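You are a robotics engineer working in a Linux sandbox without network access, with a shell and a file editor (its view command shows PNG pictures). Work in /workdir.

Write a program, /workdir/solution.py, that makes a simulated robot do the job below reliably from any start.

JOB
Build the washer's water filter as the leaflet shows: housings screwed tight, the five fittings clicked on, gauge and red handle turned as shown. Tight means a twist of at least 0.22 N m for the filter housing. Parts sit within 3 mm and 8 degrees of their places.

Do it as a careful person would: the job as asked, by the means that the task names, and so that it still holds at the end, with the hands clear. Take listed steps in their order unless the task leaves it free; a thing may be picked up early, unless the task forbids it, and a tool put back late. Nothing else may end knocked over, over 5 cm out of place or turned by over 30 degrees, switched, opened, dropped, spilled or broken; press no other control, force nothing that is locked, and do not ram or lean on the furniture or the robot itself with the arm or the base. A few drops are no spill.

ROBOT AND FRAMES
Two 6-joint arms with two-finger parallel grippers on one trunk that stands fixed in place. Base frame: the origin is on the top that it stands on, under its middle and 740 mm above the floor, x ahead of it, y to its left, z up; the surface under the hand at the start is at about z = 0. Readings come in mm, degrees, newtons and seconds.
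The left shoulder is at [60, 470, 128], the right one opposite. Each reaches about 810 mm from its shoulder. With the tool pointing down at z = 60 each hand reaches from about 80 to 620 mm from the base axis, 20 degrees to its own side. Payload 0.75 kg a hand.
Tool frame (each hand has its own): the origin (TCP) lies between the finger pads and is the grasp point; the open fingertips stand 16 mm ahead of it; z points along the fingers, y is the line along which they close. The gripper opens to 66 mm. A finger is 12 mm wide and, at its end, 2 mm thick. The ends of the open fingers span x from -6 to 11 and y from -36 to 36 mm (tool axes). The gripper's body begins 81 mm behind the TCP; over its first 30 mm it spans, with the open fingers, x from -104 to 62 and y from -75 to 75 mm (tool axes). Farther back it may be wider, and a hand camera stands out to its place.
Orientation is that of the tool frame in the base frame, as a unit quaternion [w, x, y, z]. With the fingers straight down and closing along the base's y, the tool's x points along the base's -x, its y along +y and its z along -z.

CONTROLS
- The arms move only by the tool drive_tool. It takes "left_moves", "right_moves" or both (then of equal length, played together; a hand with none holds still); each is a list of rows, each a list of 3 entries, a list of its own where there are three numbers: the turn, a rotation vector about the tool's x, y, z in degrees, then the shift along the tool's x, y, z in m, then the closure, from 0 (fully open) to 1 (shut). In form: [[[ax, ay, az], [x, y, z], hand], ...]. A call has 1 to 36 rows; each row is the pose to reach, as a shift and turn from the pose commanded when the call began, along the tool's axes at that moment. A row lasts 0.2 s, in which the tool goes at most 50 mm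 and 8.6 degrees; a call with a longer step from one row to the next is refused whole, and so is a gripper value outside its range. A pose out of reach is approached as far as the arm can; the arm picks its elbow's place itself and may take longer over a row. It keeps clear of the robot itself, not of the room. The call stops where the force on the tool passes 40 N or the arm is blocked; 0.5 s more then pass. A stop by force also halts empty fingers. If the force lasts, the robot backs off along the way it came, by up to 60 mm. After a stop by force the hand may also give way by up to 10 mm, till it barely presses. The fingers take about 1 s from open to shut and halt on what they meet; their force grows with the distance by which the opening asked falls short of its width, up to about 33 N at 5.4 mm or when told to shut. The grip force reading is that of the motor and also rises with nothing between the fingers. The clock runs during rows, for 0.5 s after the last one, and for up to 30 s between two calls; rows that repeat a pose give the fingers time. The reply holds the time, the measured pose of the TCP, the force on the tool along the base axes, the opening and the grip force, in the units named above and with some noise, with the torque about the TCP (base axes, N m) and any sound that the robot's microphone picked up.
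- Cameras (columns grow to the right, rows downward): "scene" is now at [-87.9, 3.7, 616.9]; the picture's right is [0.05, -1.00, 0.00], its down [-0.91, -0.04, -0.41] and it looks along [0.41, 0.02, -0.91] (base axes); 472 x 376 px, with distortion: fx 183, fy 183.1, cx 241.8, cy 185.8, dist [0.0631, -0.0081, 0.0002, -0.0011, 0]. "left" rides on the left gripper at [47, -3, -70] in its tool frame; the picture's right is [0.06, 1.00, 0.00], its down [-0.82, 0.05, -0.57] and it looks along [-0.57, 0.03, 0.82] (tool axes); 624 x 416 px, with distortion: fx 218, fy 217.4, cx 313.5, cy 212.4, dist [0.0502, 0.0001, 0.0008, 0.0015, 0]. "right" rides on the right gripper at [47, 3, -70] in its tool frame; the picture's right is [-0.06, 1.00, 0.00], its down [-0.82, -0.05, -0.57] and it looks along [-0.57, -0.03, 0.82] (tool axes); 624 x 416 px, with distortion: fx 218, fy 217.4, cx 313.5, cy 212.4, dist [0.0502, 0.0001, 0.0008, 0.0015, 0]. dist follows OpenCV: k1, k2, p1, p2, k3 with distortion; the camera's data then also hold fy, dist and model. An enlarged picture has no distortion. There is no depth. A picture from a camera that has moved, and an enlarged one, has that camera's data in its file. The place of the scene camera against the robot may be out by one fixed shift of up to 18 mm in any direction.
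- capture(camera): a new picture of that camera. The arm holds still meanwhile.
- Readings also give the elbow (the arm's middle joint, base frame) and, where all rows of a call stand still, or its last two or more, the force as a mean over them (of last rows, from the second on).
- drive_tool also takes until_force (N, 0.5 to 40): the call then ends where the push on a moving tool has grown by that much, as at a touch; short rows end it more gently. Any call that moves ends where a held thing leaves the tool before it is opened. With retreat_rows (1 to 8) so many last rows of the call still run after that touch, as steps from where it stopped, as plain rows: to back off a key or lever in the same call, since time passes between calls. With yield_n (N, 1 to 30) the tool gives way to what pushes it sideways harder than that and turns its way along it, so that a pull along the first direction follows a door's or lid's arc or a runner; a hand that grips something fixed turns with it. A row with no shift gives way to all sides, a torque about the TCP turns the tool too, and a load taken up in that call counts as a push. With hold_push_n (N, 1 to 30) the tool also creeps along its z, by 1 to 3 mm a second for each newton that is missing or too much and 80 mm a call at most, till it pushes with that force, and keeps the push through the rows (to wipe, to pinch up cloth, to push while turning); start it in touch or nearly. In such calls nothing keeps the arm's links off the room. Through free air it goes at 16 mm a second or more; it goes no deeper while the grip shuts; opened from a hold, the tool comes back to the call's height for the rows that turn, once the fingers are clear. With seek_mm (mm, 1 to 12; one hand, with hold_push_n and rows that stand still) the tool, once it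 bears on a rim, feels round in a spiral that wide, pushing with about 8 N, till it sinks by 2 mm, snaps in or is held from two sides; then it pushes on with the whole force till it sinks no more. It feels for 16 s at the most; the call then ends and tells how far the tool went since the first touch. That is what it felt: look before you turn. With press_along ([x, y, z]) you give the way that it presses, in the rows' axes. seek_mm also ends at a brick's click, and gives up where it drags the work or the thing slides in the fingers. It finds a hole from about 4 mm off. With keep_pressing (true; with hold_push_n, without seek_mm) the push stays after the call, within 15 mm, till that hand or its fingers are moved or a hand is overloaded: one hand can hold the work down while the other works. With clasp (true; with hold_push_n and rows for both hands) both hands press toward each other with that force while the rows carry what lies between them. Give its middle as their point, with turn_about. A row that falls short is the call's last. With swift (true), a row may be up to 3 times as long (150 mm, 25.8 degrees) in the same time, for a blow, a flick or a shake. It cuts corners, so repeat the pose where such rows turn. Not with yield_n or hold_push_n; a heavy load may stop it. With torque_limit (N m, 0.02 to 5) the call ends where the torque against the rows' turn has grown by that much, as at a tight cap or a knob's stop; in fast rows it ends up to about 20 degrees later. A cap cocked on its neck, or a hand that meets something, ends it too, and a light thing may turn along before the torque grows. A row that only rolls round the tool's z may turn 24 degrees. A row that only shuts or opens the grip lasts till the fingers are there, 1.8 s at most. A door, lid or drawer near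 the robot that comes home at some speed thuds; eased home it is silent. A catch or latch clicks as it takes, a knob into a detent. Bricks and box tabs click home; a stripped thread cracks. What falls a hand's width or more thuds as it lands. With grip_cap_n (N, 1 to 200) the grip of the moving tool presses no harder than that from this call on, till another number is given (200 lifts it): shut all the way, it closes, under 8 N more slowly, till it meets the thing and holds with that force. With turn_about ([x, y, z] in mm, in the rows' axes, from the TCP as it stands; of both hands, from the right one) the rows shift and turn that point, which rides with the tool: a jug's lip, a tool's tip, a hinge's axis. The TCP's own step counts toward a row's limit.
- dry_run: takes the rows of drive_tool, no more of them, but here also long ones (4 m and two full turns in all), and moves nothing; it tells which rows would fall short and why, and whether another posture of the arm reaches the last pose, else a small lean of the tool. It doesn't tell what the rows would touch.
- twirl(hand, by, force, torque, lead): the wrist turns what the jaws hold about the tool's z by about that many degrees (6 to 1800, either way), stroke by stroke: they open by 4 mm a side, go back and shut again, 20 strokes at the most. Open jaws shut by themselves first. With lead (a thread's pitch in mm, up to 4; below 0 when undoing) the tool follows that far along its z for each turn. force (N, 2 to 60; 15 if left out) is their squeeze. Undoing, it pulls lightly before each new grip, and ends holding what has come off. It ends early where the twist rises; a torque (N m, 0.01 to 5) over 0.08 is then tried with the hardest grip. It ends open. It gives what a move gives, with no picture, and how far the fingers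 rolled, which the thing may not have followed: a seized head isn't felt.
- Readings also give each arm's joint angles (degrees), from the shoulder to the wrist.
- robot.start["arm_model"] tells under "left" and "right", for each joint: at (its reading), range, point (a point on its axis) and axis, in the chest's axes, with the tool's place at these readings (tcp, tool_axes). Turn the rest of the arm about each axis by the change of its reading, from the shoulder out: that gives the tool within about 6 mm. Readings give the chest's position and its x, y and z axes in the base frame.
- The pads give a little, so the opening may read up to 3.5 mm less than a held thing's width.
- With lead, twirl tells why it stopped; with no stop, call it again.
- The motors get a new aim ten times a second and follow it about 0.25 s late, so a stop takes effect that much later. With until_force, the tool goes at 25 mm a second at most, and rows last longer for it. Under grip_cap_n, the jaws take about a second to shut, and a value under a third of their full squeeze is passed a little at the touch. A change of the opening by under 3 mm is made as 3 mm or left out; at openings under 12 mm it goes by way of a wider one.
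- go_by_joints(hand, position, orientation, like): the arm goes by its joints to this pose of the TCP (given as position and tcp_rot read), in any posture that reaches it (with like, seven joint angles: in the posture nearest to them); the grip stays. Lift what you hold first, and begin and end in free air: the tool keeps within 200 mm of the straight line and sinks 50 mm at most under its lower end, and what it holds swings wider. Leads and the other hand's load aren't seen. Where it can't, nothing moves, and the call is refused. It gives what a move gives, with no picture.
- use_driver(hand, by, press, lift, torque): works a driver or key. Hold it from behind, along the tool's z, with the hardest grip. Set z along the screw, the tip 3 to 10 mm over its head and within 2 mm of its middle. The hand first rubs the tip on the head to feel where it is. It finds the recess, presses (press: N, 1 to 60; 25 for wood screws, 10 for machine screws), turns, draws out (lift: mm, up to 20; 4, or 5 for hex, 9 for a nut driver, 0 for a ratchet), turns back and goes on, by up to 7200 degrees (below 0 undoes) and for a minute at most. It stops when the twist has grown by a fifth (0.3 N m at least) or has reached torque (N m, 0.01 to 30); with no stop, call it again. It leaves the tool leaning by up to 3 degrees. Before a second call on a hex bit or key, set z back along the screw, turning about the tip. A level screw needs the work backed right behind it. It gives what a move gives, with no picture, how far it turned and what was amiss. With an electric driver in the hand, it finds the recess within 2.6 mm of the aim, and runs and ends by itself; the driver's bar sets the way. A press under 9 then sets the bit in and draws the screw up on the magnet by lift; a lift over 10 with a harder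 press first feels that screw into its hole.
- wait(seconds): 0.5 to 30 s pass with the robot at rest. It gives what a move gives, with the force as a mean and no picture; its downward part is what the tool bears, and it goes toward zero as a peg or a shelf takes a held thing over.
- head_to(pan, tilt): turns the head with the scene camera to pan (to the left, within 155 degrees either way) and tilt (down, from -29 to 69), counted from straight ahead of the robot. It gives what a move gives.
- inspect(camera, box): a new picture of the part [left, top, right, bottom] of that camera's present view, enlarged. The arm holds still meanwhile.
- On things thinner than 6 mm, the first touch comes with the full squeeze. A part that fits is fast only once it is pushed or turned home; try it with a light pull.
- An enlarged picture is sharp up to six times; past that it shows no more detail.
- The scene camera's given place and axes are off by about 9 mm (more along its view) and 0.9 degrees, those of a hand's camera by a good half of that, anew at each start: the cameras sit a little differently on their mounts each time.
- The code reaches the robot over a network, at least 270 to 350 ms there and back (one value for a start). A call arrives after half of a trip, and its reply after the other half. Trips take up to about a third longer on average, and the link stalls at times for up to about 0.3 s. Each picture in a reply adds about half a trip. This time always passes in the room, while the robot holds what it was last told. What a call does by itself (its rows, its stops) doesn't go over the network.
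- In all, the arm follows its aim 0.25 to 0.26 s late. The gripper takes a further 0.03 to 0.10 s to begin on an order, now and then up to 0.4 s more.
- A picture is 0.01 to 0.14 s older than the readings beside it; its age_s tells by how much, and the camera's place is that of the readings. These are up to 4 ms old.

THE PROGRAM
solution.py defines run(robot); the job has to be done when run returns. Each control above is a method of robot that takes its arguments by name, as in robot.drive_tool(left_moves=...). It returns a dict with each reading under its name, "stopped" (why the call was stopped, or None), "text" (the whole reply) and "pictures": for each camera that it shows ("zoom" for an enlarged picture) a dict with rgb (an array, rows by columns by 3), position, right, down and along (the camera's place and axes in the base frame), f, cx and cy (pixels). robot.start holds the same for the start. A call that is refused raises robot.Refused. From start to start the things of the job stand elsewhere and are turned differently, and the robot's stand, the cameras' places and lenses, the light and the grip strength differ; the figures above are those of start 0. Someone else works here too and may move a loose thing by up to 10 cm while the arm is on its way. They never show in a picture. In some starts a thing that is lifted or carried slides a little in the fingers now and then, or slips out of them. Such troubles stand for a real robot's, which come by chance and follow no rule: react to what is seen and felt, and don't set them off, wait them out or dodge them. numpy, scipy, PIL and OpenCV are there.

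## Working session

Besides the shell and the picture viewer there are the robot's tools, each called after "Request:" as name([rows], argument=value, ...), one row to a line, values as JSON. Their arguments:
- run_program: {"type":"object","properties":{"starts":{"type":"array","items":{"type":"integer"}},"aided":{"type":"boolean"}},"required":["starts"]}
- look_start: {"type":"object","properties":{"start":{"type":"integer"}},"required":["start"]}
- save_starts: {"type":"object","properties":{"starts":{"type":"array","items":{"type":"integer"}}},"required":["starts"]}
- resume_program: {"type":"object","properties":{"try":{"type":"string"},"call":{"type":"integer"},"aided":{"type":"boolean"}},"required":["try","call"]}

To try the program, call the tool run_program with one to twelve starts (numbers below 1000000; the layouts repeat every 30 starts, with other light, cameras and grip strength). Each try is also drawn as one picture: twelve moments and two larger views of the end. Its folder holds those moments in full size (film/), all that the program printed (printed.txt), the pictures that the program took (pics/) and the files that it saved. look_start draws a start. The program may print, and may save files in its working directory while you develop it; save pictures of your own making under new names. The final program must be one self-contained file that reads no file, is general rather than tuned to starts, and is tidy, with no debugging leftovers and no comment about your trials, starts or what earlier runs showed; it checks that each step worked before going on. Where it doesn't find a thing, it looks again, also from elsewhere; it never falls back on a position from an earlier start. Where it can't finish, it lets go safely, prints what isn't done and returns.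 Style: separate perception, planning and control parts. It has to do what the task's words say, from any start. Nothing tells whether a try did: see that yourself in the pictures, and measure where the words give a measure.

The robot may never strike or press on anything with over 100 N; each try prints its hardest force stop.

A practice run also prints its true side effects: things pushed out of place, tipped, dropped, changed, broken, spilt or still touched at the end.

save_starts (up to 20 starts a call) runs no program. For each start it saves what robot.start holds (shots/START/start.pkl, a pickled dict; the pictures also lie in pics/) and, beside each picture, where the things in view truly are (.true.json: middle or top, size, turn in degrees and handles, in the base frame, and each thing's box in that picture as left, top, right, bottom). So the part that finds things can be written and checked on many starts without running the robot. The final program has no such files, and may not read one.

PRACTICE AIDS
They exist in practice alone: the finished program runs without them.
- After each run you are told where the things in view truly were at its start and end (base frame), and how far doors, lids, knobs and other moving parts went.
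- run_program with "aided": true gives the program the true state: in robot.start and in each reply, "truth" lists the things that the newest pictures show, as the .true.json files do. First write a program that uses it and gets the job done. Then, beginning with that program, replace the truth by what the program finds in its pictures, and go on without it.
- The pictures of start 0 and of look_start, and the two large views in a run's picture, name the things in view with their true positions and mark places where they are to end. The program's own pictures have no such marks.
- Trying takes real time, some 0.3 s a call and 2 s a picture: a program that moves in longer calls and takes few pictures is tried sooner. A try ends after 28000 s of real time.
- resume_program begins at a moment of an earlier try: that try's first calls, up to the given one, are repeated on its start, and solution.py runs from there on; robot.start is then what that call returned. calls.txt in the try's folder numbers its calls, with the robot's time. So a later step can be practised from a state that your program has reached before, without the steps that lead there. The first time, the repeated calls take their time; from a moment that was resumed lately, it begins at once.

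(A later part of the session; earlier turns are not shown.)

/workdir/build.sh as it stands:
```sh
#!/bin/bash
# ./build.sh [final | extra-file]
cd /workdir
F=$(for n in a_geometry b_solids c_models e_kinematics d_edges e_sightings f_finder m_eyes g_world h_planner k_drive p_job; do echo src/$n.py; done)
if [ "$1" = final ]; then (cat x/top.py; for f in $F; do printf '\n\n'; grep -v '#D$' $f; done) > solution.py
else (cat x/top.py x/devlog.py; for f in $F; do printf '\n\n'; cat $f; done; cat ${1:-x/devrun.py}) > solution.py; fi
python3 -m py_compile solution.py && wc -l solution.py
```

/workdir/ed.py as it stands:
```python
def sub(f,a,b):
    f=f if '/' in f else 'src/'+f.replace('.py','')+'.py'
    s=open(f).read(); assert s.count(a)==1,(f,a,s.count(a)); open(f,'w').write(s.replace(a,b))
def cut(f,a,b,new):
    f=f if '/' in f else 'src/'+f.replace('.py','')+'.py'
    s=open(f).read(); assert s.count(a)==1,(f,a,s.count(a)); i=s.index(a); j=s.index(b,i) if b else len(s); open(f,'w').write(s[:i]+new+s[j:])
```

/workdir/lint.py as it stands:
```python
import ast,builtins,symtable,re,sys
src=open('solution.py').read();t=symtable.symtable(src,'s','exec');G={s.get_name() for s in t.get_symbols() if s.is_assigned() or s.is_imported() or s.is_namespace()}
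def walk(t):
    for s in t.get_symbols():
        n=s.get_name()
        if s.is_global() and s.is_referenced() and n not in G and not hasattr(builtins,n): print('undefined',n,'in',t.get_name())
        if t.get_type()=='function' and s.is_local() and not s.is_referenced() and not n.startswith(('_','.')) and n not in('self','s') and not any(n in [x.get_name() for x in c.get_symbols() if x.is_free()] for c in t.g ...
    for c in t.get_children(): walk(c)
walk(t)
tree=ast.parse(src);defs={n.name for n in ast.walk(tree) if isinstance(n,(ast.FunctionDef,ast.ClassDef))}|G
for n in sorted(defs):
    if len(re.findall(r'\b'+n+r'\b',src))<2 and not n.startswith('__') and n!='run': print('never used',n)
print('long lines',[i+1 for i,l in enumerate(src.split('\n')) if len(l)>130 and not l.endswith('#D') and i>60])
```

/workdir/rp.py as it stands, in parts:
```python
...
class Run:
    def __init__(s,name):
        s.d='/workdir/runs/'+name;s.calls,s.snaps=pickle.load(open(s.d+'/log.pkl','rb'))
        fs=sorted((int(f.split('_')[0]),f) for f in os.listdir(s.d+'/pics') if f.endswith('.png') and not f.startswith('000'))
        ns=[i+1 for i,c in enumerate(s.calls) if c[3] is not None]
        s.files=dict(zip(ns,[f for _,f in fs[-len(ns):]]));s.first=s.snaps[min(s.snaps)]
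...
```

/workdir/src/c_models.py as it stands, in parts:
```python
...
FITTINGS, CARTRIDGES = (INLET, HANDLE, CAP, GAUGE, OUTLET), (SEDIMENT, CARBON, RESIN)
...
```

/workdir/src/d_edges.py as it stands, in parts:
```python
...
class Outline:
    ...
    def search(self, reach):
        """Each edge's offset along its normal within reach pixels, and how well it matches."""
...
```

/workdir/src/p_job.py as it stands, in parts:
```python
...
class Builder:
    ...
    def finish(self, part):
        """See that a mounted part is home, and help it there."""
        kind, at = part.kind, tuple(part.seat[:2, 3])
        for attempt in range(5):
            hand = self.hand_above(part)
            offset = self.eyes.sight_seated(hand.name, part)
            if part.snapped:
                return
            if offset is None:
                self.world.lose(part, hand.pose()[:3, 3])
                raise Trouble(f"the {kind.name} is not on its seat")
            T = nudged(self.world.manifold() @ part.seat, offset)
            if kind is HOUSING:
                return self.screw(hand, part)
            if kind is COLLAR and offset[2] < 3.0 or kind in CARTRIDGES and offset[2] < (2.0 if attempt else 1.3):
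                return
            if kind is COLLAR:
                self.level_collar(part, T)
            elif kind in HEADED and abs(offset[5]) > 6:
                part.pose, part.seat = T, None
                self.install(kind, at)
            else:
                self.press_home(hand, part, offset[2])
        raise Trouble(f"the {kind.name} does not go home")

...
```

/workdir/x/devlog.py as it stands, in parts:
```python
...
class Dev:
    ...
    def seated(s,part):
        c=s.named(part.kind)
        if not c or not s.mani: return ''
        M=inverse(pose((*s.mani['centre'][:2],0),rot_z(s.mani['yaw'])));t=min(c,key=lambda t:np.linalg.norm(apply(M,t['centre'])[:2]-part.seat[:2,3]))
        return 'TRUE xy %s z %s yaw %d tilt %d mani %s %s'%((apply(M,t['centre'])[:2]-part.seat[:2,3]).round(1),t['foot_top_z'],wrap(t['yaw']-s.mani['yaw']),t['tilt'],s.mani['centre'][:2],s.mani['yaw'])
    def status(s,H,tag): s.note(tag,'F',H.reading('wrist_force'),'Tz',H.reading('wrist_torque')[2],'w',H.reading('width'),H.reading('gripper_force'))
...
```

```bash
cd /workdir && cat src/m_eyes.py; cat src/c_models.py
```

```text
# ======================================================================================
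# Perception: keeping the world and the calibration up to date with the three cameras
# ======================================================================================

SEARCH_ORDER = (SEDIMENT, CARBON, RESIN, HOUSING, COLLAR, GAUGE, HANDLE, OUTLET, INLET, CAP)


class Eyes:
    def __init__(self, link, world, hands):
        self.link, self.world, self.hands, self.calibration = link, world, hands, world.calibration
        self.balance = {name: white_balance(View(picture)) for name, picture in link.robot.start["pictures"].items()}

    def view(self, name, box=None):
        reply = self.link.call("inspect", camera=name, box=box) if box else self.link.call("capture", camera=name)
        return View(next(iter(reply["pictures"].values())), self.balance[name])

    def camera(self, name, view):
        return self.calibration.camera(name, view.stated)

    def robot(self, name):
        """The robot's bodies that a camera may see."""
        bodies = []
        for hand in self.hands.values():
            if hand.name == name:
                bodies.append((gripper_solids(hand.reading("width"))[:4], hand.pose()))
            else:
                bodies += arm_bodies(hand.arm, hand.joints(), hand.reading("width"))
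        return bodies

    def scan(self, name, view, things, doubt=1.0):
        scan = Scan(view, self.camera(name, view), things, self.world.fixtures() + self.robot(name), doubt)
        if self.world.table is not None:
            scan.keep_within(self.world.table)
        return scan

    def candidates(self, scan, part, leaning):
        """Convincing finds of a part, the best first: large, mostly in the picture and, if leaning, propped."""
        kind, props = part.kind, Space(self.world.things(without=part) + self.world.fixtures())

        def convincing(find):
            points = apply(find.pose, kind.skin)
            return (find.area > 0.12 * kind.radius * max(kind.radius, kind.height) and find.share > 0.33
                    and find.score > (0.5 if askew(find.pose) else 0.4)
                    and scan.view.inside(2 * scan.pixel(points)).mean() > 0.7
                    and (not leaning or props.distances(points, 10).min() < 6))

        return list(filter(convincing, scan.search(kind, self.world.floor, leaning=leaning)))

    # ---------------------------------------------------------------- the head camera

    def table_view(self):
        """The whole table from above, joined from enlarged pictures."""
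        views = [self.view("scene")]
        whole = views[0]
        for x, y in itertools.product((90, 420), (-435, -145, 145, 435)):
            corners = list(itertools.product((x - 200, x + 200), (y - 180, y + 180), (0, 60)))
            pixels = np.clip(whole.project(apply(inverse(whole.stated), corners)), 0, [whole.width, whole.height])
            views.append(self.view("scene", [*pixels.min(0).tolist(), *pixels.max(0).tolist()]))
        return overhead(views)

    def find_manifold(self, name, view, doubt):
        scan = self.scan(name, view, [], doubt)
        finds = [find for find in scan.search(MANIFOLD, lambda spot: 0.0, 3) if find.score > 0.4]
        DEV.note("  manifold search", [(round(f.area), round(f.score, 2)) for f in finds])  #D
        if finds:
            spot = scan.ground(scan.pixel(apply(finds[0].pose, UP * PLATE_TOP)), PLATE_TOP)
            self.calibration.place_manifold(pose(spot, finds[0].pose[:3, :3]))
        return bool(finds)

    def find_furniture(self, view, doubt):
        """Find the leaflet's board and the table's edges."""
        self.world.leaflet = self.world.table = None
        scan = self.scan("scene", view, self.world.things(), doubt)
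        self.world.table = scan.table_edges()
        for find in scan.search(LEAFLET, lambda spot: 0.0, 2)[:1]:
            R = rot_z(heading(find.pose[:, 0]))
            foot = LEAFLET.solids[0].corners[0] * [0, 1, 1]
            spot = scan.ground(scan.pixel(apply(find.pose, foot)), foot[2])
            self.world.leaflet = pose(spot - R @ (foot + [0, 6, 0]), R)

    def find_parts(self, name, view, doubt=1.0, leaning=False):
        """Look for the loose parts whose places aren't known."""
        scan = self.scan(name, view, self.world.things(), doubt)
        for kind in SEARCH_ORDER:
            for part in self.world.missing(kind):
                finds = self.candidates(scan, part, leaning)
                if finds:
                    part.pose = self.with_dial(kind, scan, finds[0].pose)
                    scan.explain([(kind.solids, part.pose)])
                    DEV.found(part, finds[0])  #D

    def survey(self, view, doubt=1.0):
        """Find all loose parts afresh; those that are hidden now keep the places where they were seen."""
        before = [(part.kind, part.pose) for part in self.world.loose() if part.pose is not None]
        for part in self.world.loose():
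            part.pose = None
        self.find_parts("scene", view, doubt)
        eye, bodies = self.camera("scene", view)[:3, 3], self.world.things() + self.robot("scene") + self.world.stand
        for kind, T in before:
            lost, towards = self.world.missing(kind), kind.middle(T) - eye
            sight = cast(bodies, eye, unit(towards)[None])[0][0]
            if lost and sight < np.linalg.norm(towards) - kind.radius - kind.height:
                lost[0].pose = T

    # ---------------------------------------------------------------- the hand cameras

    def sight_fingers(self, name, view):
        """Learn how a hand's camera is mounted from the outline of the open fingers."""
        nominal, solids = self.calibration.nominal[name], finger_solids(self.hands[name].reading("width"))
        prior = carried(spread(4, 0.5), inverse(nominal))
        fits = [fit_body(view, solids, inverse(nominal @ pose(UP * z)), prior, reach=24) for z in range(-20, 21, 4)]
        fit = max(fits, key=lambda fit: fit.edges)
        DEV.note("  fingers", name, round(fit.score, 2), fit.edges, difference(inverse(fit.pose), nominal))  #D
        if fit.score > 0.45:
            self.calibration.update(self.calibration.tool_in(name), fit, spread(0.3, 0.25))

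    def sight_manifold(self, name, view, load=()):
        """Refine the calibration by a view of the manifold. Gives its pose as this view shows it, as it is known
        if little of it shows, or None if it isn't there."""
        predict = self.calibration.manifold_in(name, view.stated)
        for attempt in range(3):
            guess, doubt = self.calibration.expect(predict)
            wobble, back = carried(self.calibration.WOBBLE, guess), inverse(self.camera(name, view))
            others = [(solids, back @ T) for solids, T in self.world.things()[1:] + self.robot(name) + list(load)]
            stray = 3 * math.sqrt(np.trace(doubt[:3, :3]) + 4 * np.trace(doubt[3:, 3:]))
            pixels = stray * view.f[0] / abs(inverse(guess)[2, 3])
            fit = fit_body(view, MANIFOLD.solids, guess, 4 * (doubt + wobble), others, float(np.clip(pixels, 6, 40)))
            DEV.note("    manifold", name, round(fit.score, 2), fit.edges, "px", round(pixels), difference(fit.pose, guess))  #D
            if fit.edges > (8 if pixels < 12 else 25) and fit.score > 0.47 + 3.5 / fit.edges:
                self.calibration.update(predict, fit, wobble)
                return inverse(back) @ fit.pose
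            glimpse = pixels < 16 and (fit.information is None or fit.score > 0.35 and fit.edges < 70)
            unmoved = attempt == 1 and fit.score > 0.35 and np.linalg.norm(difference(fit.pose, guess)[:3]) < 3
            if glimpse or unmoved:
                return self.world.manifold()
            if attempt == 0:
                self.calibration.loosen((8, 8, 3))
            elif attempt == 1 and not self.find_manifold(name, view, 3.0):
                return None

    def with_dial(self, kind, scan, T):
        """A standing gauge's pose turned as its dial shows; any other pose as it is."""
        yaw = dial_yaw(scan.view, inverse(scan.camera) @ T) if kind is GAUGE and posture_of(T) == UPRIGHT else None
        return T @ pose(R=rot_z(yaw or 0.0))

    def sight_part(self, name, part, closely=False):
        """Refine a resting part's pose, or find where it has gone; gives whether it is about where it was."""
        kind, before = part.kind, part.pose
        scan = self.scan(name, self.view(name), self.world.things(without=part))
        guesses = [before]
        if not closely and kind in (HOUSING, CAP):
            guesses.append(before @ pose(UP * kind.height, rotation([0, 180, 0])))
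        finds = [scan.refine(kind, T, 2.5) if closely else scan.refine(kind, scan.match(kind, T, 14).pose, 4.0)
                 for T in guesses]
        find = finds[-1] if finds[-1].merit() > 1.1 * finds[0].merit() else finds[0]
        DEV.note("    part", [(round(f.area), round(float(f.share), 2), round(f.score, 2)) for f in finds], difference(find.pose, before), DEV.error(kind, find.pose))  #D
        if find.share < 0.15 or find.score < 0.4 or find.share + find.score < 0.85:
            others = [other for leaning in (False, True) for other in self.candidates(scan, part, leaning)
                      if np.linalg.norm(kind.middle(other.pose) - kind.middle(before)) < 150]
            find = max(others + [find], key=lambda find: find.merit() * (0.85 if askew(find.pose) else 1.0))
            DEV.note("    searched", round(find.area), round(float(find.share), 2), round(find.score, 2), difference(find.pose, before), DEV.error(kind, find.pose))  #D
        if find.share < 0.15 or find.score < 0.2 or find.share + find.score < 0.7:
            self.world.lose(part, kind.middle(before))
            raise Trouble(f"the {kind.name} is not where it was")
        part.pose = self.with_dial(kind, scan, find.pose)
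        change = difference(part.pose, before)
        return np.linalg.norm(change[:3]) < 12 and np.linalg.norm(change[3:]) < 12

    def sight_held(self, name, view, kind, held):
        """Refine a held part's pose in the tool's frame, allowing that it has slid in the fingers."""
        mount, back = self.calibration.mount(name), inverse(self.camera(name, view))
        others = [(solids, back @ T) for solids, T in self.world.things() + self.robot(name)]
        pad = pose(PAD)
        about = inverse(pad) @ held

        def fitted(slide, shift, turn, reach):
            guess = inverse(mount) @ nudged(pad, slide) @ about
            prior = carried(spread(shift, turn), about) + spread(0, (0, 0, 6 * (kind is HANDLE)))
            return fit_body(view, kind.solids, guess, prior, others, reach)

        fit = fitted(np.zeros(6), (1.2, 0.4, 1.2), (2.0, 1.0, 0.7) if kind is COLLAR else (0.3, 0.5, 0.5), 7)
        for turn in (0, -12, 12) if fit.score < 0.6 else (0,):
            wide = fitted(np.array([0, 0, 0, 0, turn, 0]), (5, 0.5, 5), (2 if kind is COLLAR else 0.3, 8, 1), 24)
            fit = wide if wide.score > fit.score + 0.12 and wide.edges > 1.15 * fit.edges else fit
        DEV.note("    held", round(fit.score, 2), fit.edges, difference(mount @ fit.pose, held), "g", (mount @ fit.pose)[:3, 3])  #D
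        if fit.score < 0.3:
            return held
        yaw = dial_yaw(view, fit.pose) if kind is GAUGE and held[2, 2] < -0.7 else None
        return mount @ fit.pose @ pose(R=rot_z(yaw or 0.0))

    def sight_seated(self, name, part):
        """The mounted part's pose against its seat, or None if it doesn't show there."""
        view, kind = self.view(name), part.kind
        M = self.sight_manifold(name, view)
        if M is None:
            raise Trouble("the manifold is not where it was")
        scan = self.scan(name, view, self.world.things(part, M))
        back, prior = inverse(scan.camera), spread((0.7, 0.7, 3), (4, 4, 5) if kind is COLLAR else (0.7, 0.7, 5))
        fits = [fit_body(view, kind.solids, back @ M @ part.seat @ T, prior, scan.bodies, 7) for T in perches(kind)]
        possible = [fit for fit in fits if kind.lowest(scan.camera @ fit.pose) > kind.home - 3]
        fit = max(possible or fits, key=lambda fit: fit.score * math.sqrt(fit.edges))
        T = scan.camera @ fit.pose
        offset, share = difference(self.with_dial(kind, scan, T), M @ part.seat), scan.match(kind, T).share
        DEV.note("    seated", round(fit.score, 2), fit.edges, offset, round(float(share), 2), DEV.seated(part))  #D
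        white_topped = kind is GAUGE or kind in CARTRIDGES
        return offset if fit.score > 0.35 and (share > 0.03 or white_topped) else None
# ======================================================================================
# Models of the things (z runs from a part's mouth to its top) and of the robot
# ======================================================================================

TABLE, WHITE, GREY, DARK = (160, 148, 112), (185, 185, 165), (104, 104, 96), (42, 40, 34)
BLUE, NAVY, CLEAR, GREEN = (41, 74, 126), (42, 66, 98), (88, 93, 82), (42, 84, 43)
ORANGE, RED, RUBBER = (178, 93, 30), (141, 43, 33), (97, 52, 36)
YELLOW, BRASS, BLACK = (113, 96, 43), (115, 82, 20), (34, 34, 30)

PLATE_TOP, DISC_TOP, PEG_TOP, CUP_TOP, PIN_TOP = 34.0, 38.5, 50.7, 55.7, 68.0
PEGS = [(x, -36.0) for x in (-138.0, -66.0, 0.0, 66.0, 138.0)]
CUPS = [(x, 28.0) for x in (-88.0, 0.0, 88.0)]
THREAD_TOP, THREAD_TURN = 50.5, 1080.0
OPEN_WIDTH, FINGERTIP = 66.0, 16.0


def shade(colour, share):
    return tuple(share * c for c in colour)


def manifold_solids():
    solids = [box((-164.6, 164.6), (-63.7, 63.7), (0.0, PLATE_TOP - 2), (122, 116, 92), WHITE, weight=0.3)]
    for at, floor in zip(CUPS, ((95, 85, 40), (30, 30, 27), (28, 55, 28))):
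        solids += [Tube(22.0, PLATE_TOP - 2, CUP_TOP, shade(WHITE, 0.9), WHITE, 18.4, (75, 72, 58), at),
                   Tube(18.4, PLATE_TOP, PLATE_TOP + 1, floor, at=at, weight=0),
                   Tube(6.1, PLATE_TOP, PIN_TOP - 2, (97, 97, 87), (130, 130, 122), at=at)]
    for at, disc in zip(PEGS, (BLUE, RED, BLACK, (125, 125, 118), ORANGE)):
        solids += [Tube(10.95, PLATE_TOP, DISC_TOP, disc, shade(disc, 1.15), at=at),
                   Tube(5.9, DISC_TOP, PEG_TOP, BRASS, shade(BRASS, 1.25), at=at)]
    return solids


def coupling_solids(colour):
    return [Tube(12.5, 0, 20.4, colour, colour, 6.2, shade(colour, 0.35)), Tube(10.5, 20.4, 22.3, colour),
            Tube(7.85, 22.3, 39.6, GREY), Tube(6.0, 39.6, 41.8, GREY, GREY, 4.2, BLACK), Tube(8.6, 31.5, 33.6, BLACK)]


def handle_solids():
    half = [(21.8, 18.0), (23.6, 19.8), (23.6, 28.2), (21.8, 30.0)]
    profile = half + [(-x, z) for x, z in reversed(half)]
    return [Tube(11.8, 0, 20, RED, shade(RED, 0.8), 6.6, shade(RED, 0.35)),
            Prism(*[[(x, y, z) for x, z in profile] for y in (-4.0, 4.0)], RED)]


def cartridge_solids(colour):
    return [Tube(17.5, 0, 4, shade(WHITE, 0.5), WHITE, 6.6, BLACK), Tube(17.4, 4, 88, colour, BLACK),
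            Tube(17.5, 88, 92, shade(WHITE, 0.75), WHITE, 6.6, BLACK)]


@dataclass(frozen=True, eq=False)
class Kind:
    """A sort of thing: how it looks, how it is gripped from above and how it goes home."""
    name: str
    solids: list
    keys: list              # the colours by which it is looked for
    radius: float
    height: float
    grip: float = 0.0       # the TCP's height over the mouth
    width: float = 0.0      # between the fingers
    entry: float = 0.0      # the mouth's height where it first meets its seat
    home: float = 0.0       # the mouth's height when it is home
    press: float = 0.0      # the opening with which the fingertips press on its top

    def skin(self):
        return skin(self.solids, 7)

    def middle(self, T):
        return T[:3, 3] + T[:3, 2] * self.height / 2

    def lowest(self, T):
        return apply(T, self.skin)[:, 2].min()


def coupling(name, colour):
    return Kind(name + " coupling", coupling_solids(colour), [colour], 12.5, 41.8,
                grip=21.0, width=25.0, entry=PEG_TOP, home=DISC_TOP, press=8.0)


def cartridge(name, colour):
    return Kind(name + " cartridge", cartridge_solids(colour), [colour], 17.5, 92.0,
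                grip=80.0, width=35.0, entry=PIN_TOP, home=PLATE_TOP + 1, press=22.0)


MANIFOLD = Kind("manifold", manifold_solids(), [WHITE], 165.0, PIN_TOP)
LEAFLET = Kind("leaflet", [Prism(*[[(x, -96, 3), (x, 96, 0), (x, 50, 264)] for x in (-210, 210)], shade(WHITE, 0.9))],
               [WHITE], 210.0, 262.0)
INLET, OUTLET = coupling("inlet", BLUE), coupling("outlet", ORANGE)
HANDLE = Kind("valve handle", handle_solids(), [RED], 12.0, 30.0, grip=23.0, width=24.0, entry=PEG_TOP, home=DISC_TOP)
CAP = Kind("bleed cap", [Tube(10.5, 0, 14, BLACK, shade(BLACK, 1.4), 6.2, shade(BLACK, 0.3)),
                         Tube(10.5, 14, 18.7, BLACK, shade(BLACK, 1.4))],
           [DARK], 10.5, 18.7, grip=20.0, width=21.0, entry=PEG_TOP, home=DISC_TOP)
GAUGE = Kind("pressure gauge", [Tube(12.3, 0, 19.2, shade(BRASS, 0.8), BRASS, 6.2, shade(BRASS, 0.3)),
                                Tube(20.5, 19.2, 34.2, (105, 98, 75), (125, 122, 105)),
                                Tube(18.9, 33.2, 34.3, shade(WHITE, 1.08))],
             [WHITE, BRASS], 20.5, 34.3, grip=34.0, width=41.0, entry=PEG_TOP, home=DISC_TOP)
COLLAR = Kind("collar", [Tube(27.0, 0, 8.7, shade(RUBBER, 0.6), RUBBER, 22.9, shade(RUBBER, 0.55))],
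              [shade(RUBBER, 0.8)], 27.0, 8.7, grip=20.0, width=4.0, entry=CUP_TOP, home=PLATE_TOP, press=48.0)
SEDIMENT, CARBON, RESIN = cartridge("sediment", YELLOW), cartridge("carbon", BLACK), cartridge("resin", GREEN)
HOUSING = Kind("housing", [Tube(27.0, 0, 15.8, NAVY, NAVY, 23.7, shade(NAVY, 0.7)),
                           Tube(26.0, 15.8, 70.1, CLEAR, bore=24.0),
                           Tube(27.0, 70.1, 89.3, NAVY), Tube(24.5, 89.3, 92.0, NAVY)],
               [NAVY], 27.0, 92.0, grip=86.0, width=54.0, entry=PLATE_TOP + 93, home=PLATE_TOP + 9)
FITTINGS, CARTRIDGES = (INLET, HANDLE, CAP, GAUGE, OUTLET), (SEDIMENT, CARBON, RESIN)
HEADED = (HANDLE, GAUGE)        # the parts that have to be turned as the leaflet shows


def finger_solids(opening):
    solids = []
    for side in (1, -1):
        ends = []
        for (x0, x1), (inner, outer), z in (((-1.4, 8.65), (0.0, 1.6), FINGERTIP), ((-25.2, 22.2), (6.5, 31.8), -52.0)):
            y0, y1 = side * (opening / 2 + inner), side * (opening / 2 + outer)
            ends.append([(x0, y0, z), (x1, y0, z), (x1, y1, z), (x0, y1, z)])
        solids.append(Prism(*ends, DARK))
    return solids


def gripper_solids(opening):
    """The fingers, their carriages, the rail, the hand camera and the bracket behind it."""
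    inner, outer = opening / 2 + 6.5, opening / 2 + 32
    carriages = [box((-25, 22), ys, (-81, -52), DARK) for ys in ((inner, outer), (-outer, -inner))]
    rail = [box((x, x + 30), (-75, 75), (-111, -81), DARK) for x in (-30, 0)]
    return finger_solids(opening) + carriages + rail + [box((40, 62), (-13, 13), (-90, -66), DARK),
                                                        box((-118, -60), (-23, 23), (-157, -100), DARK)]


def rod(start, end, radius):
    """A dark round bar between two points, as a body."""
    way = np.subtract(end, start)
    return [Tube(radius, 0, np.linalg.norm(way), DARK)], pose(start, turn_onto(UP, way + [1e-3, 0, 0]))


def stand_bodies(shoulders):
    """The camera's pole and the feet of the arms."""
    foot = [Tube(50, 0, 50, GREY), box((-36, 36), (-36, 36), (50, 64), DARK), Tube(35, 64, 130, DARK)]
    bodies = [(foot, np.eye(4)), rod((0, 0, 125), (-160, 0, 580), 27)]
    for x, y, z in shoulders:
        bodies += [rod((x, y, 0), (x, y, 22), 112), rod((x, y, 0), (x, y, z + 30), 75),
                   ([box((-220, -60), (-65, 65), (0, 80), DARK)], pose((x, y, 0)))]
    return bodies


def arm_bodies(arm, q, opening):
    elbow, wrist, T = arm.chain(q)
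    return [rod(arm.shoulder, elbow, 65), rod(elbow, wrist, 55), rod(wrist, apply(T, (0, 0, -111)), 42),
            (gripper_solids(opening), T)]
```

```bash
cd /workdir && cat > cartcheck.py <<'E'
from rp import *
import glob
rows=[]
for d in sorted(glob.glob('runs/'+sys.argv[1]+'_*')):
    if not os.path.exists(d+'/log.pkl'): continue
    R=Run(d[5:]);last={}
    for n,c in enumerate(R.calls):
        tr=c[2].get('truth') if c[3] is not None else None
        if not tr: continue
        hs=[t for t in tr if 'housing' in t['name'] and t['tilt']<3 and abs(t['centre'][2]-89)<1.5]
        for t in tr:
            if 'cartridge' in t['name']:
                for h in hs:
                    e=np.subtract(t['centre'],h['centre'])
                    if np.linalg.norm(e[:2])<8: last[t['name']]=(e[:2],t['centre'][2],t['tilt'],t['foot_top_z'])
    for k,v in last.items(): rows.append((np.linalg.norm([*v[0],v[1]-80.2]),d[5:],k,*v))
print(len(rows),np.percentile([r[0] for r in rows],[50,90,97,100]))
for r in sorted(rows,key=lambda r:-r[0])[:12]: print(*r)
E
python3 cartcheck.py '02[134]'; awk '/== sediment/,/== carbon/' runs/023_start42/log.txt | grep -v -E "settle|SHORT" | cut -c1-190 | tail -50
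```

```text
102 [1.28 1.62 2.15 2.37]
2.3748684174075825 023_start42 sediment cartridge [ 2. -1.] 81.0 3 [34.0, 128.0]
2.1540659228538006 021_start9 carbon cartridge [ 0. -2.] 81.0 2 [34.0, 127.0]
2.1540659228538006 023_start31 carbon cartridge [ 0. -2.] 81.0 2 [34.0, 127.0]
2.1540659228538006 023_start42 resin cartridge [ 0. -2.] 81.0 2 [34.0, 128.0]
2.1540659228538006 024_start49 sediment cartridge [0. 2.] 81.0 2 [34.0, 128.0]
2.0591260281973973 024_start45 carbon cartridge [0. 1.] 82.0 1 [35.0, 128.0]
1.7999999999999972 024_start38 resin cartridge [0. 0.] 82.0 0 [35.0, 128.0]
1.6248076809271905 021_start14 sediment cartridge [-1.  1.] 81.0 2 [34.0, 127.0]
1.6248076809271905 021_start15 resin cartridge [ 1. -1.] 81.0 1 [34.0, 127.0]
1.6248076809271905 021_start16 resin cartridge [-1. -1.] 81.0 2 [34.0, 127.0]
1.6248076809271905 021_start17 carbon cartridge [-1. -1.] 81.0 2 [34.0, 127.0]
1.6248076809271905 021_start7 sediment cartridge [-1.  1.] 81.0 2 [34.0, 128.0]
1045 == sediment cartridge (-88.0, 28.0)
1045  move sediment cartridge right lean 0 cost 4.8 -> None
1047     part [(1864, 0.82, 0.55)] [-1.99  0.88  0.16  0.58 -0.36  2.24] err [-7.3 -1.2 -1.2] tilt 0/1
1050     part [(2094, 0.76, 0.45)] [ 0.37 -0.03  0.2   0.07 -0.31  0.03] err [-7.1 -1.2 -1. ] tilt 0/1
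1053   gripped F [-1.2, -4.3, 4.9] Tz 0.04 w 33.6 33.3
1055     held 0.7 181 [-0.42  0.48  0.19  0.02  0.57  0.  ] g [ 2.43  0.61 78.9 ]
1058     manifold right 0.91 149 px 3 [-0.16  0.46 -0.04  0.18 -0.02  0.05]
1058     held 0.67 161 [-0.62 -0.41  0.19 -0.21  0.36  0.  ] g [ 3.09  0.94 78.71]
1058     miss [ 0.46  0.12 17.31  0.02  0.39 -0.16]
1060     manifold right 0.92 156 px 2 [ 0.01  0.29  0.13  0.14 -0.03  0.03]
1060     held 0.67 158 [-0.13 -0.11 -0.15 -0.09  0.12 -0.  ] g [ 3.25  0.99 78.86]
1060     miss [ 0.74 -0.53  4.84 -0.18  0.19  0.14]
1062     push 0.0 height 66.6 off [ 0.21 -0.21] F [12.2, 23.0, 4.2] Tz 0.0 w 33.6 33.0
1063     push 0.0 height 64.7 off [ 0.32 -0.29] F [10.6, 20.9, 5.3] Tz -0.01 w 33.6 33.0
1064     push 0.0 height 64.3 off [ 0.21 -0.39] F [10.0, 20.7, 6.1] Tz -0.01 w 33.6 32.4
1065     push 4.0 height 62.1 off [ 0.24 -1.18] F [3.0, 7.1, 0.2] Tz 0.01 w 33.6 33.2
1066     push 4.0 height 59.2 off [ 0.56 -1.66] F [9.7, 16.7, 4.3] Tz -0.05 w 33.6 33.5
1067     push 4.0 height 59.0 off [ 0.75 -1.45] F [5.9, 9.8, 3.2] Tz -0.01 w 33.6 32.8
1068     push 8.0 height 57.0 off [ 0.56 -1.44] F [2.2, 5.0, 1.8] Tz 0.03 w 33.4 33.1
1069     push 8.0 height 56.9 off [ 0.56 -1.44] F [1.2, 1.9, 2.2] Tz 0.01 w 33.4 33.2
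1070     push 12.0 height 54.8 off [ 0.48 -2.03] F [-3.1, -4.7, -1.1] Tz -0.03 w 33.4 33.5
1071     push 12.0 height 53.6 off [ 0.77 -2.03] F [-7.6, -13.7, -2.0] Tz -0.03 w 33.4 33.2
1072     push 12.0 height 53.1 off [ 1.16 -1.72] F [1.4, 2.1, 3.3] Tz 0.05 w 33.4 33.0
1073     push 16.0 height 49.9 off [ 0.77 -1.51] F [-0.2, 1.7, 7.1] Tz -0.03 w 33.4 32.9
1074     push 16.0 height 49.9 off [ 0.88 -1.51] F [5.1, 9.1, 16.5] Tz 0.0 w 33.4 33.2
1075     push 20.0 height 49.4 off [ 1.09 -1.59] F [-7.5, -13.2, 5.9] Tz -0.03 w 33.4 33.1
1076     push 24.0 height 47.7 off [ 1.5  -1.57] F [-1.9, -2.1, 12.4] Tz -0.04 w 33.4 32.9
1077     push 24.0 height 45.5 off [ 1.4  -1.97] F [5.5, 12.4, 19.0] Tz -0.05 w 33.4 33.1
1078     push 24.0 height 42.3 off [ 1.6  -2.24] F [7.3, 16.1, 20.6] Tz 0.0 w 33.4 32.9
1079     push 24.0 height 41.5 off [ 1.4  -2.23] F [7.2, 13.3, 21.7] Tz 0.0 w 33.4 33.0
1083     manifold right 0.92 182 px 5 [ 0.3   0.5  -0.11  0.16 -0.1   0.08]
1083     seated 0.79 78 [-1.09 -1.06  6.02  2.1  -1.3  -0.01] -0.03 TRUE xy [0.7 1.6] z [41.0, 136.0] yaw 11 tilt 4 mani [275.0, -73.0] -97.0
1087     push 0.0 height 44.3 off [-0.11  0.15] F [11.1, 19.7, 5.3] Tz 0.02 w 22.4 0.2
1088     push 0.0 height 44.1 off [-0.61  0.65] F [11.7, 19.9, 6.5] Tz 0.05 w 22.6 0.7
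1089     push 4.0 height 44.1 off [-0.68  0.16] F [10.1, 20.3, 7.6] Tz 0.02 w 22.2 0.1
1090     push 8.0 height 44.1 off [-1.04 -0.94] F [-0.9, -2.7, 0.8] Tz 0.02 w 22.1 0.0
1091     push 12.0 height 43.8 off [-1.51 -1.84] F [6.2, 12.0, 11.9] Tz 0.0 w 22.4 0.4
1092     push 16.0 height 43.7 off [-1.51 -1.94] F [-9.1, -15.0, -0.6] Tz 0.01 w 22.4 0.1
1093     push 20.0 height 43.7 off [-1.51 -1.84] F [-5.3, -6.8, 8.1] Tz -0.03 w 22.4 0.4
1094     push 24.0 height 43.4 off [-1.21 -1.63] F [-6.6, -10.0, 9.9] Tz 0.07 w 22.4 0.3
1095     push 28.0 height 43.2 off [-0.93 -1.23] F [-9.0, -14.3, 11.7] Tz 0.06 w 22.4 0.1
1096     push 32.0 height 39.6 off [-1.42 -0.72] F [-9.0, -11.7, 12.8] Tz 0.02 w 22.7 0.6
1097     push 32.0 height 39.6 off [-1.32 -0.52] F [-2.9, -1.6, 20.3] Tz 0.01 w 22.7 1.4
1098     push 36.0 height 37.0 off [-1.7  -0.02] F [0.3, 9.1, 26.9] Tz -0.03 w 22.7 0.6
1099    !! drive_tool stopped in row 1 (right hand): the force on the tool passed its limit at 40 N (the readings are from after the stop); the commanded pose is now the measured one None
1099     push 36.0 height 36.6 off [-2.    0.08] F [-1.0, -2.1, 0.2] Tz -0.02 w 22.6 1.2
1103     manifold right 0.93 154 px 5 [-0.05  0.29 -0.11  0.06 -0.03  0.03]
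1103     seated 0.89 70 [-1.15 -0.95 -0.44  1.73 -0.23 -0.  ] -0.06 TRUE xy [-0.1  0.5] z [34.0, 128.0] yaw 11 tilt 3 mani [275.0, -73.0] -97.0
1103 == carbon cartridge (0.0, 28.0)
```

```bash
cd /workdir && cat > cz.py <<'E'
import glob,re,numpy as np,collections
rows=[]
for f in sorted(glob.glob('runs/02[134]_*/log.txt')):
    cur=None;k=0
    for l in open(f):
        if '==' in l: cur=l.split('==')[1];k=0
        if cur and 'cartridge' in cur and ' seated ' in l:
            m=re.search(r'seated (\S+) (\d+) \[(.*?)\].*z \[(.*?), (.*?)\].*tilt (\d+)',l)
            if m:
                o=[float(x) for x in m[3].split()];rows.append((f[5:-8],k,o[2],(float(m[4])+float(m[5]))/2-80.2,int(m[6])%180,float(m[1]),int(m[2])));k+=1
by=collections.defaultdict(list)
for r in rows: by[round(r[3],1)].append(r[2])
for z in sorted(by): print(z,len(by[z]),np.percentile(by[z],[0,10,50,90,100]).round(1))
print(collections.Counter(r[1] for r in rows))
print([r for r in rows if r[3]>1.2 and r[2]<2.2])
E
python3 cz.py
```

```text
-0.2 43 [-0.9 -0.8 -0.4 -0.   1.6]
0.3 36 [-1.2 -0.6 -0.   0.6  1.6]
0.8 19 [-1.1 -0.6  0.1  0.6  0.9]
1.3 5 [0.3 0.4 0.7 1.  1.2]
2.3 3 [1.6 1.7 1.8 1.9 2. ]
3.3 1 [3.3 3.3 3.3 3.3 3.3]
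7.3 1 [7.1 7.1 7.1 7.1 7.1]
7.8 1 [7.7 7.7 7.7 7.7 7.7]
8.3 2 [6.  6.2 7.  7.8 8. ]
8.8 1 [8.8 8.8 8.8 8.8 8.8]
10.3 1 [10.5 10.5 10.5 10.5 10.5]
13.3 2 [12.3 12.4 12.5 12.6 12.7]
13.8 1 [12.8 12.8 12.8 12.8 12.8]
14.3 2 [14.  14.  14.  14.1 14.1]
15.3 2 [15. 15. 15. 15. 15.]
16.3 1 [15. 15. 15. 15. 15.]
Counter({0: 102, 1: 19})
[('021_start16', 0, 0.71, 1.2999999999999972, 2, 0.81, 76), ('024_start38', 0, 0.71, 1.2999999999999972, 0, 0.76, 97), ('024_start44', 0, 1.97, 2.299999999999997, 1, 0.73, 90), ('024_start44', 0, 1.62, 2.299999999999997, 1, 0.9, 100), ('024_start45', 0, 1.22, 1.2999999999999972, 1, 0.72, 93), ('024_start47', 0, 0.63, 1.2999999999999972, 1, 0.79, 99), ('024_start61', 0, 1.81, 2.299999999999997, 1, 0.75, 95), ('024_start61', 0, 0.32, 1.2999999999999972, 1, 0.73, 79)]
```

```bash
cd /workdir && python3 - <<'E'
from ed import *
sub('p_job',"kind in CARTRIDGES and offset[2] < (2.0 if attempt else 1.3):","kind in CARTRIDGES and offset[2] < 1.0 + 0.4 * attempt:")
E
W=200 ./lg 024_start39 955 990; cat x/top.py; cat x/devrun.py
```

```text
 955     push 20.0 height 50.3 off [-1.71  0.16] F [-5.4, 1.8, 6.5] Tz 0.03 w 33.5 33.3
 956     push 24.0 height 49.7 off [-2.57  0.67] F [-6.6, 2.4, 10.9] Tz -0.01 w 33.5 33.1
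 960     manifold left 0.94 143 px 5 [-0.15 -0.22  0.05  0.17 -0.03 -0.01]
 960     seated 0.75 96 [ 0.01  0.89 15.02 -1.12 -0.55 -0.01] 0.15 TRUE xy [-1.1 -0.9] z [50.0, 143.0] yaw 12 tilt 1 mani [301.0, -68.0] -88.0
 966     push 0.0 height 51.7 off [-0.38  0.01] F [13.0, -19.9, 6.1] Tz 0.02 w 22.2 0.1
 967     push 0.0 height 51.5 off [-0.47 -0.09] F [12.8, -18.4, 7.1] Tz 0.0 w 22.2 0.6
 968     push 4.0 height 51.4 off [-0.52 -0.02] F [12.0, -17.6, 8.9] Tz -0.02 w 22.2 0.0
 969     push 8.0 height 51.4 off [-0.59  0.27] F [4.6, -7.9, 4.0] Tz 0.01 w 22.6 0.5
 970     push 12.0 height 51.1 off [-0.78  0.47] F [10.5, -17.8, 15.3] Tz 0.05 w 22.6 0.6
 971     push 16.0 height 51.1 off [-1.1   2.05] F [-3.8, 2.2, 5.9] Tz 0.04 w 22.6 0.9
 972     push 20.0 height 51.1 off [-0.95  2.83] F [-6.1, 6.1, 7.4] Tz 0.02 w 22.6 0.9
 973     push 24.0 height 51.0 off [-0.53  3.01] F [-3.6, 3.0, 13.5] Tz -0.02 w 22.6 1.9
 974     push 28.0 height 47.9 off [0.29 3.69] F [-7.9, 10.7, 11.8] Tz -0.03 w 22.6 0.9
 975     push 28.0 height 47.3 off [1.07 2.98] F [-0.4, -3.8, 19.8] Tz -0.04 w 22.6 0.8
 976     push 32.0 height 45.1 off [1.19 2.96] F [0.8, -3.7, 21.9] Tz 0.01 w 22.6 1.0
 977     push 32.0 height 44.1 off [1.19 3.06] F [2.7, -11.2, 25.5] Tz 0.02 w 22.6 0.6
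 978     push 36.0 height 41.0 off [1.   2.66] F [5.0, -12.0, 28.3] Tz 0.01 w 22.6 0.9
 979     push 36.0 height 37.8 off [0.5  2.26] F [5.2, -15.6, 29.4] Tz 0.01 w 22.6 1.3
 980    !! drive_tool stopped in row 2 (left hand): the force on the tool passed its limit at 40 N (the readings are from after the stop); the commanded pose is now the measured one None
 980     push 36.0 height 36.8 off [0.19 1.14] F [6.7, -11.0, 6.3] Tz 0.0 w 22.2 0.0
 984     manifold left 0.91 152 px 5 [-0.37  0.38  0.26  0.08 -0.12 -0.15]
 984     seated 0.87 75 [ 0.41  1.02 -0.63 -1.52  0.   -0.  ] -0.04 TRUE xy [-1.1  0.1] z [34.0, 128.0] yaw 11 tilt 3 mani [301.0, -68.0] -88.0
 984 == carbon cartridge (0.0, 28.0)
 984  move carbon cartridge right lean 0 cost 2.7 -> None
 988     part [(1791, 0.82, 0.94)] [-4.26 -2.59 -0.06  0.35  0.46  0.79] err [ 1.6 -0.3 -1.5] tilt 0/0
"""Builds the washer's water filter: five fittings, three collars, three cartridges and three housings.

Perception fits solid models of the things to the pictures, and learns the errors of the arms and the cameras from
views of the manifold. Planning chooses hands, grasps, resting places and routes. Control carries out one step of the
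leaflet after the other, checks each by sight, sound or twist, and looks round and tries again if one goes wrong.
"""

import contextlib
import functools
import itertools
import math
from dataclasses import dataclass, replace

import cv2
import numpy as np
from scipy.spatial import ConvexHull
from scipy.spatial.distance import cdist
from scipy.spatial.transform import Rotation


def run(robot):
    t0=time.time()
    try:
        b=Builder(robot);u=b.build();DEV.note('END undone',[k.name for k,_ in u]);print('undone',[k.name for k,_ in u])
        if not u and RETEST:
            part=b.world.mounted(HOUSING,CUPS[2]);hand=b.hand_above(part);b.eyes.sight_seated(hand.name,part);DEV.note('RETEST',part.turned);b.screw(hand,part);b.park(hand)
    except Exception: DEV.note(traceback.format_exc());print(traceback.format_exc()[-700:])
    finally: DEV.note('real s',round(time.time()-t0),{k:round(v) for k,v in DEV.real.items()},time.ctime(t0));DEV.save()
RETEST=False
```

```bash
cd /workdir && ./build.sh final && grep -n -E "DEV|#D|open\(|pickle|truth|traceback" solution.py; python3 lint.py | grep -v unused; awk 'length>120' solution.py | wc -l; python3 -c "import solution; print('ok')"; cp solution.py v/final_a.py; rm -rf src_b025; cp -r src src_b025
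```

```text
2282 solution.py
long lines []
0
ok
```

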